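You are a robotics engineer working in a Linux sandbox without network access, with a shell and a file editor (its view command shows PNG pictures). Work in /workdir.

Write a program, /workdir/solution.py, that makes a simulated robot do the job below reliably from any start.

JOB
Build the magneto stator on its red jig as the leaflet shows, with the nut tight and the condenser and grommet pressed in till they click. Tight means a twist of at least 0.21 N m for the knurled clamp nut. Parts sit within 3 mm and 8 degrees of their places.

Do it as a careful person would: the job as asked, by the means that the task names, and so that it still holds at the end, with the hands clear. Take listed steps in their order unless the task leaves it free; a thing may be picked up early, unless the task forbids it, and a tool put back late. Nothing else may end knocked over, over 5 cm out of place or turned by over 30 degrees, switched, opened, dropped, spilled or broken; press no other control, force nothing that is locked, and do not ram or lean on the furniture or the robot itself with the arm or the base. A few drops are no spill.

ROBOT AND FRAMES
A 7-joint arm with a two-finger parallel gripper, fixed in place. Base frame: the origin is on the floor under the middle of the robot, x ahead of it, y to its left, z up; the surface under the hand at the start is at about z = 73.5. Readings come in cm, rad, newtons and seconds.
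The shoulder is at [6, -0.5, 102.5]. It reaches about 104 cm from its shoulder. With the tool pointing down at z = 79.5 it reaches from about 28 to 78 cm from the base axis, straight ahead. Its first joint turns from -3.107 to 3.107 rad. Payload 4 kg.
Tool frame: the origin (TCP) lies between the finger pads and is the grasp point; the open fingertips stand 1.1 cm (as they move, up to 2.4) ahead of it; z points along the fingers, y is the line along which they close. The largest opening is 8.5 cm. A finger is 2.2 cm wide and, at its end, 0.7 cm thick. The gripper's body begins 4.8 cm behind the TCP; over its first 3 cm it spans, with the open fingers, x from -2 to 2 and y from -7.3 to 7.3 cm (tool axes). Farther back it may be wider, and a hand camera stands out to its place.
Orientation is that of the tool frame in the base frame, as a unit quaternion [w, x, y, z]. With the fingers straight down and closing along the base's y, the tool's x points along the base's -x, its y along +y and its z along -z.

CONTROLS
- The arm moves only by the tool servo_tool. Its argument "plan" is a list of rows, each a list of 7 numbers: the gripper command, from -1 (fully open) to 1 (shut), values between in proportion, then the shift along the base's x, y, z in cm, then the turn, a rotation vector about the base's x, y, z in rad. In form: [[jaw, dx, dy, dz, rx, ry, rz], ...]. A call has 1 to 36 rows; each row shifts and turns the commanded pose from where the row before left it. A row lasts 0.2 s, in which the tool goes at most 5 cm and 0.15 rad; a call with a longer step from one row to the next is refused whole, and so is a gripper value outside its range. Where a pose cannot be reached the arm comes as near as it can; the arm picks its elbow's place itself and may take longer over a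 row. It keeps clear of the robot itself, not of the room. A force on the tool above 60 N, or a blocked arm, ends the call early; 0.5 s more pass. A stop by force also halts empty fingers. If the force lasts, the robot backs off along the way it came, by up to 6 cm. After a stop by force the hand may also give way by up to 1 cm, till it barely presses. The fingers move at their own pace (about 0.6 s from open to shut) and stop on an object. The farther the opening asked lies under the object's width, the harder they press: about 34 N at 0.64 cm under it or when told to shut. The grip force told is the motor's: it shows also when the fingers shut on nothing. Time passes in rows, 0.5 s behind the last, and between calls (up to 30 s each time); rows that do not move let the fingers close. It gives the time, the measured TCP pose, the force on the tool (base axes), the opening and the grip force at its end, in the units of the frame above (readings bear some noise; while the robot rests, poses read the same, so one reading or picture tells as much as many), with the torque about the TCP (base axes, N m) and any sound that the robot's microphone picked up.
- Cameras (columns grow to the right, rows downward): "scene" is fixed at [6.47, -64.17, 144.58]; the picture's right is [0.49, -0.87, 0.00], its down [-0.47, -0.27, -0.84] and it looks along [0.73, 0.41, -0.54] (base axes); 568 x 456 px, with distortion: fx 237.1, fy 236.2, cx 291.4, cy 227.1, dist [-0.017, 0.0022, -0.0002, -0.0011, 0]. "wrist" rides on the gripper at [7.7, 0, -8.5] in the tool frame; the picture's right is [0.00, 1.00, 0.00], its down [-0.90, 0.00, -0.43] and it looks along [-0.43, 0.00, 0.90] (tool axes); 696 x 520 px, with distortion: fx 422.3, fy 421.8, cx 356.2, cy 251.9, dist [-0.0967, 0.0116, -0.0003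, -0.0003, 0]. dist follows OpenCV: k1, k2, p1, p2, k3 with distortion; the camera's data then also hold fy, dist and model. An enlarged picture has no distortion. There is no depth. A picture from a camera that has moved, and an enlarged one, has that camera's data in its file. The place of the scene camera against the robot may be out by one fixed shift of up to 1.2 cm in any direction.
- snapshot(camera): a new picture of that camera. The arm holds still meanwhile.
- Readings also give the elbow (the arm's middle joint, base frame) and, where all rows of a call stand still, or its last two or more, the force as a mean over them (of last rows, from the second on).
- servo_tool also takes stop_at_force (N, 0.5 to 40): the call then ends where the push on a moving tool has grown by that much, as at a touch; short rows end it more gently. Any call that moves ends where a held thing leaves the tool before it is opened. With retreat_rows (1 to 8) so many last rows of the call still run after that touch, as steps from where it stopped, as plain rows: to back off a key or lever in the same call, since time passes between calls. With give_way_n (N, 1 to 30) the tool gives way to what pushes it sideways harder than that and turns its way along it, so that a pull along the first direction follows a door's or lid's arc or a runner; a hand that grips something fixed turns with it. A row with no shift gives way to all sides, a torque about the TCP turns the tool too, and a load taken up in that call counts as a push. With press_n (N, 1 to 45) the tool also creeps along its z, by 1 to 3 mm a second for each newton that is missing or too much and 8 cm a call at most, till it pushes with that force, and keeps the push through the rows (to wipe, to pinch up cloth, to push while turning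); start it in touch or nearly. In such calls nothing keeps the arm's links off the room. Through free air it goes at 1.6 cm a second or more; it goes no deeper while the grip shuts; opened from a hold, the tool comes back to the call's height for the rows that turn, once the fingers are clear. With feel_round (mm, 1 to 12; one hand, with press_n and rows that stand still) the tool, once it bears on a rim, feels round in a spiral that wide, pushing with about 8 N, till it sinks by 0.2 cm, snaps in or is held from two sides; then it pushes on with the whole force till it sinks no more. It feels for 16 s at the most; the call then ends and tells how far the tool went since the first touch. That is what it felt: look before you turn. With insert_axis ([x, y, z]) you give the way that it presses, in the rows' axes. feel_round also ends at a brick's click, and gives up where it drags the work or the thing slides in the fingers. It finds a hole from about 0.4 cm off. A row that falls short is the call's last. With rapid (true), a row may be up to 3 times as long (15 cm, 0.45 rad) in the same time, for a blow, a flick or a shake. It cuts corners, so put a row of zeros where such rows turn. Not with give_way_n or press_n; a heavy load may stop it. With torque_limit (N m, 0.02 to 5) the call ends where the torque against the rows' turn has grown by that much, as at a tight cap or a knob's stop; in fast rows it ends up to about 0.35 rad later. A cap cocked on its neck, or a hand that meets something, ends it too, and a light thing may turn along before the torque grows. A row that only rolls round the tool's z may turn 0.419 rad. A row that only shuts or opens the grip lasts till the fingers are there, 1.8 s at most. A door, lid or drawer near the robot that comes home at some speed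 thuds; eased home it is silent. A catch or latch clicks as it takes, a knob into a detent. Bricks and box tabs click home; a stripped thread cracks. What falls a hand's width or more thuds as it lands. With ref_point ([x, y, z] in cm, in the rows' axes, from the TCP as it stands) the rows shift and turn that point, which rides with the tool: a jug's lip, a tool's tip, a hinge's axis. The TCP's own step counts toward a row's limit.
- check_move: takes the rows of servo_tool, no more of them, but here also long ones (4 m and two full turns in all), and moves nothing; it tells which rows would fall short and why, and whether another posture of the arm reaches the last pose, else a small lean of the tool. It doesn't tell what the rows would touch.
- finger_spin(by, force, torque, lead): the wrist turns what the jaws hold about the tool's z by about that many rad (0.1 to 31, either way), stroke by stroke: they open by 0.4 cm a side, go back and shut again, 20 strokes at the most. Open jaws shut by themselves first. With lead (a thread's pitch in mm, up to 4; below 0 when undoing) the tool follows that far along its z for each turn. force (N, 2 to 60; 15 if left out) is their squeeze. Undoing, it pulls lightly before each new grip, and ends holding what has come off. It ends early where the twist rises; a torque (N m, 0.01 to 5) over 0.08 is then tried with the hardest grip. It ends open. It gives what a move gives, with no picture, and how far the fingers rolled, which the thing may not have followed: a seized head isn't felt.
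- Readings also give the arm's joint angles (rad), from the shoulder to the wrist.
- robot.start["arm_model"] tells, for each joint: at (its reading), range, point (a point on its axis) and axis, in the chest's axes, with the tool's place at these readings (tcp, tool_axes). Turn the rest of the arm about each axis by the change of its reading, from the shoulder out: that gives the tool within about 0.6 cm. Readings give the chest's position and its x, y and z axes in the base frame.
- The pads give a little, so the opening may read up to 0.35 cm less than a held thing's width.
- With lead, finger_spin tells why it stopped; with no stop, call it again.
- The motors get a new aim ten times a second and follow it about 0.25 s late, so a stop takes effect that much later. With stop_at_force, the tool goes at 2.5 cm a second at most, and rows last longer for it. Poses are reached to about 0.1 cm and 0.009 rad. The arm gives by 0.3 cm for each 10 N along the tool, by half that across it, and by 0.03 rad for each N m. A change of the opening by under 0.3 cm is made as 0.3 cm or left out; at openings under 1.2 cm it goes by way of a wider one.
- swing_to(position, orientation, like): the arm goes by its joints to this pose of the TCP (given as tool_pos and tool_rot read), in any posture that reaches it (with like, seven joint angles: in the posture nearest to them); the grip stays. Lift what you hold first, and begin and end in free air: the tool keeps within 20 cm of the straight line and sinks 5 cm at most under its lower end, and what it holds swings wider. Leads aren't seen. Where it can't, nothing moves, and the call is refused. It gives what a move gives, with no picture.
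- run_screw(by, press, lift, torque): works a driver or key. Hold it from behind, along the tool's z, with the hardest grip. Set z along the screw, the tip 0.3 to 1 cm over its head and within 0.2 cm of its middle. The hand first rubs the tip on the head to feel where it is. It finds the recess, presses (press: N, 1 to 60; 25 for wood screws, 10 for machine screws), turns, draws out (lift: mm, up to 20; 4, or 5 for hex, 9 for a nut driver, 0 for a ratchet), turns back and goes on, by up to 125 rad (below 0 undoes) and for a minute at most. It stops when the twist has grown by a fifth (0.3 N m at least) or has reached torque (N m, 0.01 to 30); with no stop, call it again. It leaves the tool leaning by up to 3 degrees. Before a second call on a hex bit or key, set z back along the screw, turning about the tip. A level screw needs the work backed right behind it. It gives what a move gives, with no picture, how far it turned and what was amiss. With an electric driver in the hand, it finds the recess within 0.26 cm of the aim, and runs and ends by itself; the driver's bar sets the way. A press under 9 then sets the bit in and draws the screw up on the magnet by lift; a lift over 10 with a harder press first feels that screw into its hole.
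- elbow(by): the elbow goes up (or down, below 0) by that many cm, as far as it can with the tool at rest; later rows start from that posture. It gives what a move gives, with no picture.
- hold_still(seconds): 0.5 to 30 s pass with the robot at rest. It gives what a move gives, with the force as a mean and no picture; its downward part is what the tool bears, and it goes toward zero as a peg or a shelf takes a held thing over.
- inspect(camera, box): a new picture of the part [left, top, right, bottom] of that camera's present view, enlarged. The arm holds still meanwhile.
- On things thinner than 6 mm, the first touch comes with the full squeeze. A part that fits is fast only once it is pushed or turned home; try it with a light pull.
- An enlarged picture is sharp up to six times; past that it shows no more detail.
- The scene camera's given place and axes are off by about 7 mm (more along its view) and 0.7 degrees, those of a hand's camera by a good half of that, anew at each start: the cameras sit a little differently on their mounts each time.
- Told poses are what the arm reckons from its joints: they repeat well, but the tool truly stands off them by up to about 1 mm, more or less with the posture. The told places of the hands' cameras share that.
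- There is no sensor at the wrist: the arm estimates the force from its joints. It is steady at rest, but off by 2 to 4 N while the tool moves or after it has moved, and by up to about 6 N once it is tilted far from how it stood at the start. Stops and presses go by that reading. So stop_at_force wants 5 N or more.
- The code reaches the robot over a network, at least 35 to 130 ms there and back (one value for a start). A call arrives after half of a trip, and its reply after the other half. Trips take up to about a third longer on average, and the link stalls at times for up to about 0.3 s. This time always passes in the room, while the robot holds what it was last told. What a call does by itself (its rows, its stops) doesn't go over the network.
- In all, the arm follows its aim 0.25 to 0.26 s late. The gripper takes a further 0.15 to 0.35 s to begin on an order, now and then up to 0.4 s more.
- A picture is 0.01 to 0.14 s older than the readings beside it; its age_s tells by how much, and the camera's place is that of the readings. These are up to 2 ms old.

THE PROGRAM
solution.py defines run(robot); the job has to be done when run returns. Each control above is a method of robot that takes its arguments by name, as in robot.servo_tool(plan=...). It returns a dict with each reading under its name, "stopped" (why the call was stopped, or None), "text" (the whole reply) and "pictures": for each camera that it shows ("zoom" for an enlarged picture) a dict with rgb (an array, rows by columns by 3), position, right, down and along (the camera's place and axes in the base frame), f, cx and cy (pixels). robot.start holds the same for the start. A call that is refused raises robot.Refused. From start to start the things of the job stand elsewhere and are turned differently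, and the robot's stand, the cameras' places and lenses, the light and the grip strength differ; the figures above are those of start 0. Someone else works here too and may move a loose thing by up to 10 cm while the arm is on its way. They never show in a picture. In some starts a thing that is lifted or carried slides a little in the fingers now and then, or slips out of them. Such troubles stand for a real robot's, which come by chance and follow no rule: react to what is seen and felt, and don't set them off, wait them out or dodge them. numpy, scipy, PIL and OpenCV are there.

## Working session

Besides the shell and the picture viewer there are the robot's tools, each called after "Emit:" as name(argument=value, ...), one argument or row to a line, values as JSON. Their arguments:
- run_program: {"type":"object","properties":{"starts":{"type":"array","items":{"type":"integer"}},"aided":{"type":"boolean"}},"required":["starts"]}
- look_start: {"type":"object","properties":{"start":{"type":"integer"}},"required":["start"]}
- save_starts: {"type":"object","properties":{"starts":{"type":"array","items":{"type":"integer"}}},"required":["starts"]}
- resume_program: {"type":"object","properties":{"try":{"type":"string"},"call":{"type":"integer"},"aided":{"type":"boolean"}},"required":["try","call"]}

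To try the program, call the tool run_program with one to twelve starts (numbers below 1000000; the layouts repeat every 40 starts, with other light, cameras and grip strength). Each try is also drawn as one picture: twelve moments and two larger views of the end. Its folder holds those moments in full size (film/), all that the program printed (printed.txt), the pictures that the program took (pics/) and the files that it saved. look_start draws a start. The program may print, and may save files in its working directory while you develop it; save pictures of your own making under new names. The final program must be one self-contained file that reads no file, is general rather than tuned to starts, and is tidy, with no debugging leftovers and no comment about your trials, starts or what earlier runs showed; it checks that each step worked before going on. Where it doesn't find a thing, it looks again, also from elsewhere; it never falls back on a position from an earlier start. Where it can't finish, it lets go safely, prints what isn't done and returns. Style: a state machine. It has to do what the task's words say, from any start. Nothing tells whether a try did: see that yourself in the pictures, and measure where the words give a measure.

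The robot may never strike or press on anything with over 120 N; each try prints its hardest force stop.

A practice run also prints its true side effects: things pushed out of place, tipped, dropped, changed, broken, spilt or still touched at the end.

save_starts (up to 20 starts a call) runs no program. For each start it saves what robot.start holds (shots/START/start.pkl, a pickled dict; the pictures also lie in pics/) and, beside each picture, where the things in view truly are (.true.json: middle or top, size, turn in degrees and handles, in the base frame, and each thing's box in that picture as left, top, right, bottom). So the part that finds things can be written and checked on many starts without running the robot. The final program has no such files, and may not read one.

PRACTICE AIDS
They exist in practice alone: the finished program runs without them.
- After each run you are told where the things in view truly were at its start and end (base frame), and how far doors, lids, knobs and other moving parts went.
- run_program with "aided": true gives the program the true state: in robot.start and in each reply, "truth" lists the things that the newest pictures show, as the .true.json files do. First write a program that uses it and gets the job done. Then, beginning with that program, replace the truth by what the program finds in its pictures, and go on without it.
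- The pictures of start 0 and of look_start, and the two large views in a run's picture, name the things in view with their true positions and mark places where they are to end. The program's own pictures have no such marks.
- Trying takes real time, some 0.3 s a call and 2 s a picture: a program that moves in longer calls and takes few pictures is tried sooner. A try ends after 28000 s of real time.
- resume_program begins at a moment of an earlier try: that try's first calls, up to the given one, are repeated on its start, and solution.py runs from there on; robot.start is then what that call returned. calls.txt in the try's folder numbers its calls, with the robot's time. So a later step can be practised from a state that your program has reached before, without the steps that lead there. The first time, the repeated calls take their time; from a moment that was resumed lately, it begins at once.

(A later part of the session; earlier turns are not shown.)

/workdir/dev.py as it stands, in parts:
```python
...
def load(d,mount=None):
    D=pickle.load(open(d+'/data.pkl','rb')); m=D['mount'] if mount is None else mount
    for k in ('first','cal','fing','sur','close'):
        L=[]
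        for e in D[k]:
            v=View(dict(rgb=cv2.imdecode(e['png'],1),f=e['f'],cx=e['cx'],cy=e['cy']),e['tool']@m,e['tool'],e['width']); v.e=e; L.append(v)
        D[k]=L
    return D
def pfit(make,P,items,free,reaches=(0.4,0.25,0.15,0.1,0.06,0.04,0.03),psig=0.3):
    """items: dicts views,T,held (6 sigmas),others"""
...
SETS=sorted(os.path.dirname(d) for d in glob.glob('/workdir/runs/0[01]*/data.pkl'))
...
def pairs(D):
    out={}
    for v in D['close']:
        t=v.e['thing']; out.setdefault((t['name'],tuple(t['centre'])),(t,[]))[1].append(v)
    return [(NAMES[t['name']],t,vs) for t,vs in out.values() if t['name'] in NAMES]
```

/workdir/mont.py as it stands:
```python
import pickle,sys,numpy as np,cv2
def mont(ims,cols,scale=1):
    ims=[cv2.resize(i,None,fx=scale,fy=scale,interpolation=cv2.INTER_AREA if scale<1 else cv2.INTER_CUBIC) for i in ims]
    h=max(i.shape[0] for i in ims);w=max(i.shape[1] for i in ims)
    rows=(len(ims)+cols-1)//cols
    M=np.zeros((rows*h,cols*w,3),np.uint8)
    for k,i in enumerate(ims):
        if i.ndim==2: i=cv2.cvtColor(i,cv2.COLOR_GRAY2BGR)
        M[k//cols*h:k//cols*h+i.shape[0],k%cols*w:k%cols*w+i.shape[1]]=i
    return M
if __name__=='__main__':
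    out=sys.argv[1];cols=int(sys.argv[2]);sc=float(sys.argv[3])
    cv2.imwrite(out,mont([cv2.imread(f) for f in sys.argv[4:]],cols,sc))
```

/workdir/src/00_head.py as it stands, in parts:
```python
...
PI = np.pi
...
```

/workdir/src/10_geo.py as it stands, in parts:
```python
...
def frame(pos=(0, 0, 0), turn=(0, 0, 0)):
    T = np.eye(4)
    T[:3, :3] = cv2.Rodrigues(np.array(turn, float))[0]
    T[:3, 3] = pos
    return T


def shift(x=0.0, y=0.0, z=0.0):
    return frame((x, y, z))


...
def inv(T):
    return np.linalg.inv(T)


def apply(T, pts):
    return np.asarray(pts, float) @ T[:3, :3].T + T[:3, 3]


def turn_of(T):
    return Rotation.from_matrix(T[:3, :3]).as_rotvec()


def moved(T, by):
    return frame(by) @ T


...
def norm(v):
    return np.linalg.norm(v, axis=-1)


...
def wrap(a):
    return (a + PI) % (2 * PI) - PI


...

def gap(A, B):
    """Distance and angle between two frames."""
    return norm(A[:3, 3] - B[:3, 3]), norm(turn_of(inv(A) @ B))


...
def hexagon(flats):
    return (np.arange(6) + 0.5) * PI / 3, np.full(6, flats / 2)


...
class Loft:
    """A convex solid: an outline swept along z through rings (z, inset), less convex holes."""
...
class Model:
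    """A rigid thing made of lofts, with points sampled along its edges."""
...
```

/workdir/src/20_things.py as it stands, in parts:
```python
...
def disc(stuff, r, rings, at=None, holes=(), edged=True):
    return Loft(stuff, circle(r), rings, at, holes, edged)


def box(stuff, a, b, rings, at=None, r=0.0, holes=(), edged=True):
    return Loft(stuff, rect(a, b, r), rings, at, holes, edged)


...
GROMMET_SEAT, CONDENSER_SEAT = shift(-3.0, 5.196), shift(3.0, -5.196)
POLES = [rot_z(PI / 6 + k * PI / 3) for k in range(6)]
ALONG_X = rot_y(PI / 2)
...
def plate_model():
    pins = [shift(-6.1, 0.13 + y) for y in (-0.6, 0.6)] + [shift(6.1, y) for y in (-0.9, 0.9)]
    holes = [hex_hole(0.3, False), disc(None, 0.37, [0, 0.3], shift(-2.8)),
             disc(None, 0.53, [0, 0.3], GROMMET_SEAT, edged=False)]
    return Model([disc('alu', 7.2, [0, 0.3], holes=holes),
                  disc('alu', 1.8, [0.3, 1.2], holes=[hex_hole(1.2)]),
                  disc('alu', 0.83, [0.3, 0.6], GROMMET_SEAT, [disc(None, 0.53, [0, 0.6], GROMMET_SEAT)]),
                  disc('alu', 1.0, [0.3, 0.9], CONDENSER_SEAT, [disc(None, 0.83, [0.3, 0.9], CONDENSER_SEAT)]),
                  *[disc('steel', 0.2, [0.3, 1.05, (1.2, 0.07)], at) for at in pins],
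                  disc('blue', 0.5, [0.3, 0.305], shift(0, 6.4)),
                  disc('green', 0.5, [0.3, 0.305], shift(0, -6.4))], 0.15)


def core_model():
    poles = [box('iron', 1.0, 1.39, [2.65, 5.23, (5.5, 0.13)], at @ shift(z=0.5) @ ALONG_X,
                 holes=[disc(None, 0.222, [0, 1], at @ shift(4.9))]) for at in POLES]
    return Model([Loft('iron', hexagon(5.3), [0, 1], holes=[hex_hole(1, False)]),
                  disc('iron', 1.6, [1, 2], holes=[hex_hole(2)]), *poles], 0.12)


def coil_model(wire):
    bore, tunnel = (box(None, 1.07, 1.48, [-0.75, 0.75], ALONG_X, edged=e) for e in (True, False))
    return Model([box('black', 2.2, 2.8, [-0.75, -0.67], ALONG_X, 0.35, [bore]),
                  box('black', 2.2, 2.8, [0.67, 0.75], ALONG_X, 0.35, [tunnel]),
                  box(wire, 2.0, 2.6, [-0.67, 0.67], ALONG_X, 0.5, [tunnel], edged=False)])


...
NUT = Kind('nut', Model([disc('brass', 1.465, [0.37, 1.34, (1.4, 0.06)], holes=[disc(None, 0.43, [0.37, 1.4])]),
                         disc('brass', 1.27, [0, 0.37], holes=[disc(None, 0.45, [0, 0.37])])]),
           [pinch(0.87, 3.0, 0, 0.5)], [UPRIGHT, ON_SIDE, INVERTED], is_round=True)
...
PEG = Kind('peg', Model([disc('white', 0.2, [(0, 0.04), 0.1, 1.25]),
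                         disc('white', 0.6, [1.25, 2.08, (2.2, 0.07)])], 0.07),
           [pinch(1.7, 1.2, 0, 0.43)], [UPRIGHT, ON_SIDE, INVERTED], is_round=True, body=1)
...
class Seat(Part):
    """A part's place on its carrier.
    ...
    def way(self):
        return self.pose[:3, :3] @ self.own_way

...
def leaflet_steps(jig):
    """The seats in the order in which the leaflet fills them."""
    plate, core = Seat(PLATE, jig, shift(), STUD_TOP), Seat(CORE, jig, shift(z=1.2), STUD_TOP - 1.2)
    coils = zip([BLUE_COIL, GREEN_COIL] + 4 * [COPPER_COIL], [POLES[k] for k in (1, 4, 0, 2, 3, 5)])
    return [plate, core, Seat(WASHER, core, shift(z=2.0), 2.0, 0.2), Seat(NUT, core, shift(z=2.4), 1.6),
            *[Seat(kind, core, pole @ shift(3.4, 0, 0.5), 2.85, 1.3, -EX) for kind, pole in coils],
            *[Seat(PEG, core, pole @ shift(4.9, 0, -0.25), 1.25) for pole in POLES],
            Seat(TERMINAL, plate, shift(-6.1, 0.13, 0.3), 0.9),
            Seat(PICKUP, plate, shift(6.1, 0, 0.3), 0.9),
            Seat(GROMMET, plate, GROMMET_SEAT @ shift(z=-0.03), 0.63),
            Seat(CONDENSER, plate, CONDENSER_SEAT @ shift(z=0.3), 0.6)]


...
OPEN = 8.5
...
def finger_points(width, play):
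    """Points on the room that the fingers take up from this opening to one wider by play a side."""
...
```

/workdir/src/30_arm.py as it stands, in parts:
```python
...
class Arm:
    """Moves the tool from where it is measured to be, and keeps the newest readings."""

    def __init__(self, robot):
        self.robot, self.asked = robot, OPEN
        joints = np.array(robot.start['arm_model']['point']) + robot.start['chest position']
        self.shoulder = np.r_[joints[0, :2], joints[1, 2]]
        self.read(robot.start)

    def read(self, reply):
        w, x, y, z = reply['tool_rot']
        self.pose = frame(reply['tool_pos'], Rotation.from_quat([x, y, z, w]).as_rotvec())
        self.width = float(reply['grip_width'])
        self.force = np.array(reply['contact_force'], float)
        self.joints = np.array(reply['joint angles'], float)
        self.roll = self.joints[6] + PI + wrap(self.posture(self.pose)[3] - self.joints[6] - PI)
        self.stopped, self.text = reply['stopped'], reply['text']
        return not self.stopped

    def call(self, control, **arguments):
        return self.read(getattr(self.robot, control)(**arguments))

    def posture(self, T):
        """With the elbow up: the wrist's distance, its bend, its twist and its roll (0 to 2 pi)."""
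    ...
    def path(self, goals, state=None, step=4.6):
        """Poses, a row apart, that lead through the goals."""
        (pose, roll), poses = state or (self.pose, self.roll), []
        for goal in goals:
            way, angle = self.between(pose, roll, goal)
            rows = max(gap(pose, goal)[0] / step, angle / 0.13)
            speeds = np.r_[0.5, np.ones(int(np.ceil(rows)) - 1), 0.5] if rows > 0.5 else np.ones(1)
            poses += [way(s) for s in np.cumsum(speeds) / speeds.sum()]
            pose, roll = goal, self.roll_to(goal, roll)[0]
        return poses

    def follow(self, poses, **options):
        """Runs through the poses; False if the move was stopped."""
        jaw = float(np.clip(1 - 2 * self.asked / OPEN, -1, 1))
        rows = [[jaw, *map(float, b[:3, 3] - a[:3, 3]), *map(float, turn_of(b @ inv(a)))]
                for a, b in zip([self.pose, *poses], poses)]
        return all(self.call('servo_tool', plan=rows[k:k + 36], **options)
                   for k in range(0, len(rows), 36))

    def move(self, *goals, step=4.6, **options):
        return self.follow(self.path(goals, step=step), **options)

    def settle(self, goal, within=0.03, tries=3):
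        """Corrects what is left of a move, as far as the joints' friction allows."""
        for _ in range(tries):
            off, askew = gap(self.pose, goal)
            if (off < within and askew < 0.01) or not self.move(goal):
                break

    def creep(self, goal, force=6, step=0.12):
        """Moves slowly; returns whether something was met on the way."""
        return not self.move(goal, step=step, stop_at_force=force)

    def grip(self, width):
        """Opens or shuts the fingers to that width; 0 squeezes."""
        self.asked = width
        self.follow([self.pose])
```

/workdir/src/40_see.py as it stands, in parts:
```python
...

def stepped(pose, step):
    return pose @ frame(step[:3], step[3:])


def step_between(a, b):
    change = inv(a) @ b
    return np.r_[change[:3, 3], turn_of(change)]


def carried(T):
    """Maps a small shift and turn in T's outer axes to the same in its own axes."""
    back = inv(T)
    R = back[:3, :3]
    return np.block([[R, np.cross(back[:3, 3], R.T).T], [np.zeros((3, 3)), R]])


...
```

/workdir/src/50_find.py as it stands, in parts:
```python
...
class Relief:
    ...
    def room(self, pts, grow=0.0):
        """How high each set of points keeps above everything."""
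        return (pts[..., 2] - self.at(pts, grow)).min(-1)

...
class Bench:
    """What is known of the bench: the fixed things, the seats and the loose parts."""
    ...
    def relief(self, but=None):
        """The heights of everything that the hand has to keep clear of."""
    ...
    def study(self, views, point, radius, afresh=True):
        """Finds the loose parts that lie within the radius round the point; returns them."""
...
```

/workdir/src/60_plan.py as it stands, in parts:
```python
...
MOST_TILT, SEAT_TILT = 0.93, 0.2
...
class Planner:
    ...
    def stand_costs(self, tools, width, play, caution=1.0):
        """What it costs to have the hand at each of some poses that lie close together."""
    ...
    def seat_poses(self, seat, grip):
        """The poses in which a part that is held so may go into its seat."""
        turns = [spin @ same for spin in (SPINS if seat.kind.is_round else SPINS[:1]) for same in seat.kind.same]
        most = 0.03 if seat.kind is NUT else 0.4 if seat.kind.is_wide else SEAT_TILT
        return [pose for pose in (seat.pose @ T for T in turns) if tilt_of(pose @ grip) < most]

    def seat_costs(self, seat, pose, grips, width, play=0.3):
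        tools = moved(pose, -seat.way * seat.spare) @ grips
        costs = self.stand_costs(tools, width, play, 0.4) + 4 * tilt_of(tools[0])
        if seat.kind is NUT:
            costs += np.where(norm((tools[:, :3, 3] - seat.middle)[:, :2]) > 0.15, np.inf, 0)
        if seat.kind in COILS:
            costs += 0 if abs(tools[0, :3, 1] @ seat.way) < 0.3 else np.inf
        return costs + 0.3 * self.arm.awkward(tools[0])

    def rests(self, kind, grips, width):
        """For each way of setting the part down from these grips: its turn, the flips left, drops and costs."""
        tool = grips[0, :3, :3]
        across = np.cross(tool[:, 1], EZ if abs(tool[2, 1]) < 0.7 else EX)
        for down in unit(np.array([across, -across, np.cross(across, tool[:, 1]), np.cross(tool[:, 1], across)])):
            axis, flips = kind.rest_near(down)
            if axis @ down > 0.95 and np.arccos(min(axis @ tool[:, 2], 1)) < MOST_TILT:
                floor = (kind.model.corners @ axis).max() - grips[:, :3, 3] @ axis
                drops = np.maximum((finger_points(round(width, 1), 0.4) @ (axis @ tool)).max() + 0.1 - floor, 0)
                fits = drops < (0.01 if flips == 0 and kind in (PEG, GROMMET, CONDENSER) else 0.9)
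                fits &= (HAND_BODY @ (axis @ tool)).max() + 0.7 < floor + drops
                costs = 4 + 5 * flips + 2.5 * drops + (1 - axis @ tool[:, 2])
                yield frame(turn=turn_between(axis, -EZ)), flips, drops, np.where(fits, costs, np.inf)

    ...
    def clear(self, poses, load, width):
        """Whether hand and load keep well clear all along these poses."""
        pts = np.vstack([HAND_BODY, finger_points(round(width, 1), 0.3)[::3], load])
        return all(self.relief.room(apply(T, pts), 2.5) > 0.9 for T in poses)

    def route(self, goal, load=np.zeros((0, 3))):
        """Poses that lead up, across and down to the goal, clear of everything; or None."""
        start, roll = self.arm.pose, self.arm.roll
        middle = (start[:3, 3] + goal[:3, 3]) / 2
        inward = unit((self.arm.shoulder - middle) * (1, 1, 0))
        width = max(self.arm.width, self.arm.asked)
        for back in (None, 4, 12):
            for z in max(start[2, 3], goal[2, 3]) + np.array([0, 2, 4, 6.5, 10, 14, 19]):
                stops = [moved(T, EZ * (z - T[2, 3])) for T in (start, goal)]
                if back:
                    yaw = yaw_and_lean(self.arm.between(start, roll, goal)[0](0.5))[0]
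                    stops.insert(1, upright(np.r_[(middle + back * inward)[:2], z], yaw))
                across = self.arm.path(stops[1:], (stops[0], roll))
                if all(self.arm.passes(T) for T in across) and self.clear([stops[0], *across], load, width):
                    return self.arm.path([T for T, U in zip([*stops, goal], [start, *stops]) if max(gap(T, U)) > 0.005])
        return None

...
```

View /workdir/v/a.png

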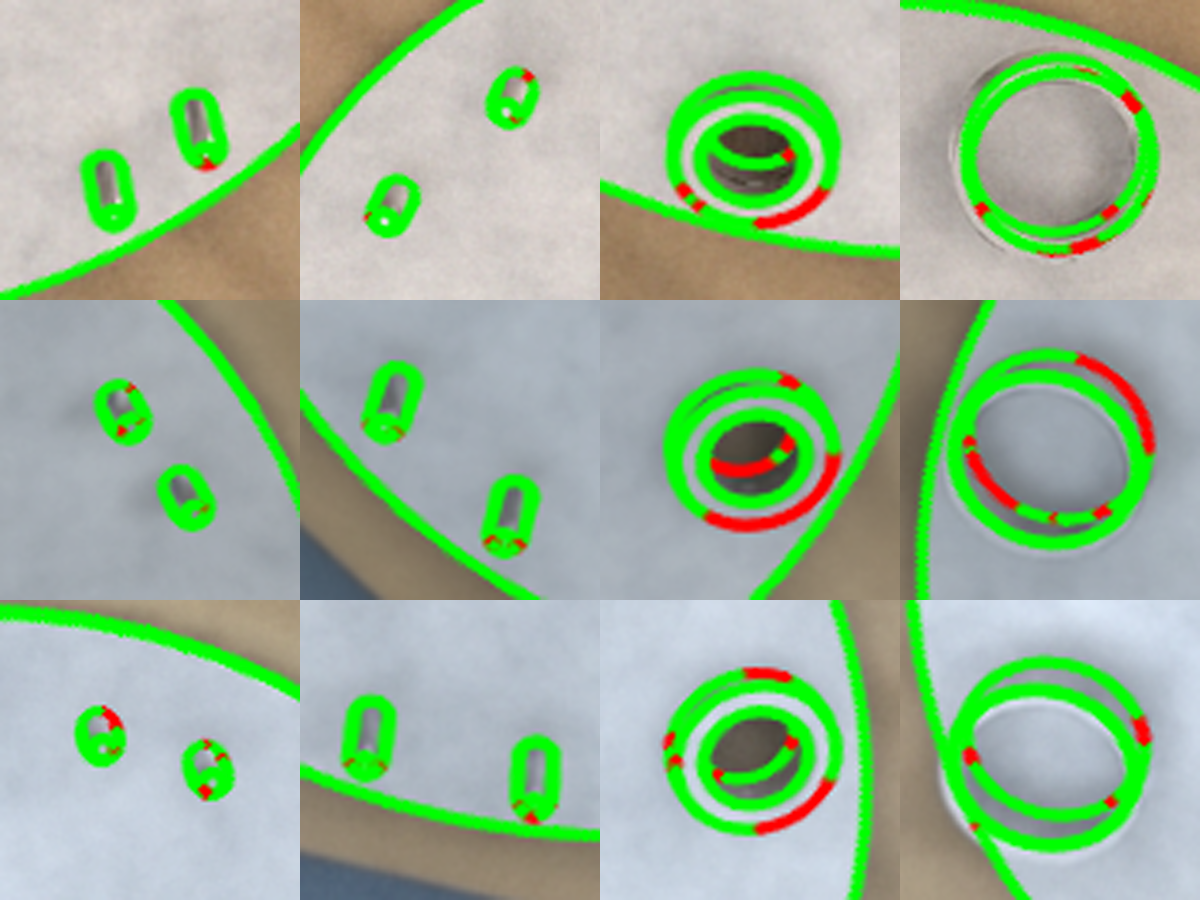

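```bash
cd /workdir && python3 - <<'E'
s=open('src/20_things.py').read()
s=s.replace("pins = [shift(-6.1, 0.13 + y) for y in (-0.6, 0.6)] + [shift(6.1, y) for y in (-0.9, 0.9)]","pins = [shift(-6.12, y) for y in (-0.6, 0.6)] + [shift(6.12, y) for y in (-0.9, 0.9)]")
s=s.replace("disc('alu', 1.0, [0.3, 0.9], CONDENSER_SEAT, [disc(None, 0.83, [0.3, 0.9], CONDENSER_SEAT)])","disc('alu', 1.04, [0.3, 0.97], CONDENSER_SEAT, [disc(None, 0.87, [0.3, 0.97], CONDENSER_SEAT)])")
s=s.replace("disc('steel', 0.2, [0.3, 1.05, (1.2, 0.07)], at)","disc('steel', 0.185, [0.3, 1.0, (1.15, 0.07)], at)")
s=s.replace("shift(-6.1, 0.13, 0.3), 0.9)","shift(-6.12, 0, 0.3), 0.9)").replace("shift(6.1, 0, 0.3), 0.9)","shift(6.12, 0, 0.3), 0.9)")
open('src/20_things.py','w').write(s)
E
cat > n6.py <<'E'
from dev import *
def core(P):
    poles = [box('iron', P['h'], P['w'], [P['hx']/2, P['l1'], (P['l2'], P['c'])], at @ shift(z=P['h']/2) @ ALONG_X,
                 holes=[disc(None, P['hr'], [0, P['h']], at @ shift(P['hp']))]) for at in POLES]
    return Model([Loft('iron', hexagon(P['hx']), [0, P['h']], holes=[Loft(None,hexagon(1.85),[0,P['h']],edged=False)]),
                  disc('iron', P['r'], [P['h'], P['z']], holes=[Loft(None,hexagon(P['hh']),[0,P['z']])]), *poles], 0.08)
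def coil(P):
    t=P['t']/2
    bore, tunnel = (box(None, P['ba'], P['bb'], [-t, t], ALONG_X, edged=e) for e in (True, False))
    return Model([box('black', P['a'], P['b'], [-t, -t+P['f']], ALONG_X, P['r'], [bore]),
                  box('black', P['a'], P['b'], [t-P['f'], t], ALONG_X, P['r'], [bore]),
                  box('copper', P['wa'], P['wb'], [-t+P['f'], t-P['f']], ALONG_X, P['wr'], [tunnel], edged=False)],0.07)
def peg(P):
    return Model([disc('white', P['r'], [(0, 0.04), 0.1, P['z1']]),disc('white', P['R'], [P['z1'], P['z2']-P['c'], (P['z2'], P['ci'])])], 0.05)
I=dict(core=[],coil=[],peg=[])
for d in SETS[::2]:
    D=load(d); B=Bench(D['jig'],D['cal']); seen=Counter()
    for name,t,vs in pairs(D):
        k=name.split()[-1]
        if k in I and seen[k]<2:
            seen[k]+=1; B.loose=[]
            f=[p for p in B.study(vs,np.array(t['centre']),6 if k=='core' else 2) if p.kind.name.endswith(k)]
            if f: I[k].append(dict(views=vs,T=f[0].pose,held=[.3,.3,.3 if k!='peg' else .01,.01,.01,.05]))
pickle.dump(I,open('/tmp/I.pkl','wb'))
ims=[]
for k,mk,P in (('core',core,dict(h=1.,w=1.39,hx=5.3,l1=5.23,l2=5.5,c=.13,hr=.222,hp=4.9,r=1.6,z=2.,hh=1.85)),('coil',coil,dict(t=1.5,ba=1.07,bb=1.48,a=2.2,b=2.8,f=.08,r=.35,wa=2.,wb=2.6,wr=.5)),('peg',peg,dict(r=.2,z1=1.25,R=.6,z2=2.2,c=.12,ci=.07))):
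    print(k,len(I[k])); Q=pfit(mk,P,I[k],list(P),reaches=(0.1,0.06,0.04,0.03))
    print(np.round([apply(it['T'],mk(Q).corners)[:,2].min() for it in I[k]],2))
E
python3 n6.py
```

```text
core 7
support 0.88 {'h': 0.985, 'w': 1.391, 'hx': 5.297, 'l1': 5.214, 'l2': 5.517, 'c': 0.126, 'hr': 0.214, 'hp': 4.913, 'r': 1.598, 'z': 2.015, 'hh': 1.852}
[73.34 73.36 73.41 73.35 73.34 74.26 74.35]
coil 14
support 0.94 {'t': 1.517, 'ba': 1.114, 'bb': 1.52, 'a': 2.207, 'b': 2.797, 'f': 0.093, 'r': 0.429, 'wa': 2.0, 'wb': 2.6, 'wr': 0.5}
[74.2  74.29 73.38 73.38 74.39 74.45 73.44 74.33 74.36 73.38 73.29 74.35 74.44 74.36]
peg 14
support 0.86 {'r': 0.198, 'z1': 1.259, 'R': 0.602, 'z2': 2.232, 'c': 0.122, 'ci': 0.066}
[74.32 74.31 73.37 74.39 74.46 74.43 73.36 73.37 74.41 74.39 74.28 74.51 74.4  74.4 ]
```

```bash
cd /workdir && python3 - <<'E'
s=open('src/20_things.py').read()
s=s.replace("holes=[disc(None, 0.222, [0, 1], at @ shift(4.9))]","holes=[disc(None, 0.215, [0, 1], at @ shift(4.91))]").replace("[2.65, 5.23, (5.5, 0.13)]","[2.65, 5.22, (5.51, 0.13)]")
s=s.replace("box(None, 1.07, 1.48,","box(None, 1.11, 1.51,").replace("[-0.75, -0.67], ALONG_X, 0.35","[-0.75, -0.66], ALONG_X, 0.43").replace("[0.67, 0.75], ALONG_X, 0.35","[0.66, 0.75], ALONG_X, 0.43").replace("[-0.67, 0.67], ALONG_X, 0.5","[-0.66, 0.66], ALONG_X, 0.5")
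s=s.replace("Seat(NUT, core, shift(z=2.4), 1.6)","Seat(NUT, core, shift(z=2.4), 1.6, 0.7)")
s=s.replace("pole @ shift(4.9, 0, -0.25), 1.25)","pole @ shift(4.91, 0, -0.25), 1.25, 0.35)")
open('src/20_things.py','w').write(s)

s=open('src/30_arm.py').read()
s=s.replace('''"""Moves the tool from where it is measured to be, and keeps the newest readings."""''','''"""Moves the tool, and keeps the newest readings and the pose that the motors aim at."""''')
s=s.replace("self.robot, self.asked = robot, OPEN\n","self.robot, self.asked, self.clicks = robot, OPEN, 0\n")
s=s.replace("""        self.pose = frame(reply['tool_pos'], Rotation.from_quat([x, y, z, w]).as_rotvec())
""","""        self.pose = self.aim = frame(reply['tool_pos'], Rotation.from_quat([x, y, z, w]).as_rotvec())
""")
s=s.replace("""        self.force = np.array(reply['contact_force'], float)
        self.joints = np.array(reply['joint angles'], float)
        self.roll = self.joints[6] + PI + wrap(self.posture(self.pose)[3] - self.joints[6] - PI)
        self.stopped, self.text = reply['stopped'], reply['text']
""","""        self.force = np.array(reply['contact_force'], float)
        roll = reply['joint angles'][6] + PI
        self.roll = roll + wrap(self.posture(self.pose)[3] - roll)
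        self.stopped = reply['stopped']
        self.clicks += 'click' in str(reply.get('sound', ''))
""")
a=s.index("    def follow(self"); b=s.index("    def move(self")
s=s[:a]+'''    def follow(self, poses, **options):
        """Runs through the poses; False if the move was stopped."""
        jaw = float(np.clip(1 - 2 * self.asked / OPEN, -1, 1))
        for k in range(0, len(poses), 36):
            some = poses[k:k + 36]
            rows = [[jaw, *np.r_[b[:3, 3] - a[:3, 3], turn_of(b @ inv(a))].round(5).tolist()]
                    for a, b in zip([self.aim, *some], some)]
            if not self.call('servo_tool', plan=rows, **options):
                return False
            off = step_between(some[-1], self.pose)
            if norm(off[:3]) < 0.25 and norm(off[3:]) < 0.03 and 'press_n' not in options:
                self.aim = stepped(some[-1], off * 0.2 * (norm(self.force) < 5))
        return True

'''+s[b:]
a=s.index("    def settle(self"); b=s.index("    def creep(self")
s=s[:a]+s[b:]
s=s.replace("        self.follow([self.pose])","        self.follow([self.aim])")
s=s.replace("""        (pose, roll), poses = state or (self.pose, self.roll), []""","""        (pose, roll), poses = state or (self.aim, self.roll), []""")
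s+='''
    def feel(self, way, force):
        """Feels round for the hole that the held part bears beside, and pushes it in."""
        self.follow([self.aim] * 2, press_n=force, feel_round=3, insert_axis=way.tolist())
'''
open('src/30_arm.py','w').write(s)

# move the step helpers next to the frames
s=open('src/40_see.py').read()
a=s.index("def stepped("); b=s.index("def carried(")
blk=s[a:b]; s=s[:a]+s[b:]; open('src/40_see.py','w').write(s)
g=open('src/10_geo.py').read()
g=g.replace("def gap(A, B):",blk+"def gap(A, B):"); open('src/10_geo.py','w').write(g)

s=open('src/60_plan.py').read()
s=s.replace("""        most = 0.03 if seat.kind is NUT else 0.4 if seat.kind.is_wide else SEAT_TILT
""","""        most = {NUT: 0.03, PEG: MOST_TILT}.get(seat.kind, 0.4 if seat.kind.is_wide else SEAT_TILT)
""")
s=s.replace("""        if seat.kind in COILS:
            costs += 0 if abs(tools[0, :3, 1] @ seat.way) < 0.3 else np.inf
""","""        if seat.kind in COILS:
            costs += 0 if abs(tools[0, :3, 1] @ seat.way) < 0.3 else np.inf
            costs += self.stand_costs(moved(pose, -seat.way * seat.run) @ grips, width, 0, 0.2)
""")
s=s.replace("(finger_points(round(width, 1), 0.4) @ (axis @ tool)).max() + 0.1 - floor","(finger_points(round(width, 1), 0.45) @ (axis @ tool)).max() + 0.15 - floor")
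s=s.replace("""        return all(self.relief.room(apply(T, pts), 2.5) > 0.9 for T in poses)""",
"""        return all(self.relief.room(at, 2.5) > 0.9 and at[:, 2].min() > self.relief.table + 4.4
                   for at in (apply(T, pts) for T in poses))""")
s=s.replace("start, roll = self.arm.pose, self.arm.roll","start, roll = self.arm.aim, self.arm.roll")
open('src/60_plan.py','w').write(s)
E
(python3 c7.py 0 1 2 3 4 5 6 > o1.txt & python3 c7.py 7 8 9 10 11 12 13 > o2.txt; wait); cat o1.txt o2.txt | cut -c1-260
```

```text
0 t 1.5 13.4 extra {} missing {} lumps []
1 t 1.0 12.1 extra {} missing {} lumps []
2 t 1.2 10.4 extra {'pickup': 1} missing {'green coil': 1} lumps []
    green coil [-14.7 -10.4  -3.2] 90 -> pickup 0.5 7.2 0.97
    peg [ 15.3 -30.6  -1.9] 0 -> peg 1.29 11.3 0.97
    extra pickup [([-15.0, -10.0, -4.0], 7.2, 0.97), ([11.0, -3.0, -2.0], 24.4, 1.0)]
3 t 1.1 12.5 extra {} missing {} lumps []
4 t 1.0 11.0 extra {} missing {} lumps []
5 t 1.0 13.1 extra {} missing {} lumps []
6 t 1.3 13.0 extra {} missing {} lumps []
7 t 1.3 14.0 extra {} missing {} lumps [('condenser', 14.4, 0.27, [32.0, -20.0, -3.0])]
8 t 1.1 12.1 extra {'pickup': 3} missing {} lumps []
    extra pickup [([24.0, -22.0, -4.0], 5.9, 0.7), ([28.0, -22.0, -4.0], 14.2, 0.74), ([32.0, -22.0, -4.0], 17.4, 0.68)]
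9 t 1.2 11.6 extra {} missing {} lumps []
10 t 1.0 15.2 extra {} missing {} lumps []
11 t 0.9 14.3 extra {'washer': 1, 'pickup': 2} missing {} lumps []
    extra washer [([24.0, -21.0, -3.0], 4.5, 0.68), ([-6.0, 27.0, -2.0], 27.2, 0.91)]
    extra pickup [([28.0, -21.0, -4.0], 14.7, 0.78), ([32.0, -21.0, -4.0], 17.1, 0.64), ([15.0, -9.0, -2.0], 27.2, 1.0)]
12 t 1.2 12.0 extra {} missing {} lumps []
13 t 0.9 11.1 extra {} missing {} lumps []
```

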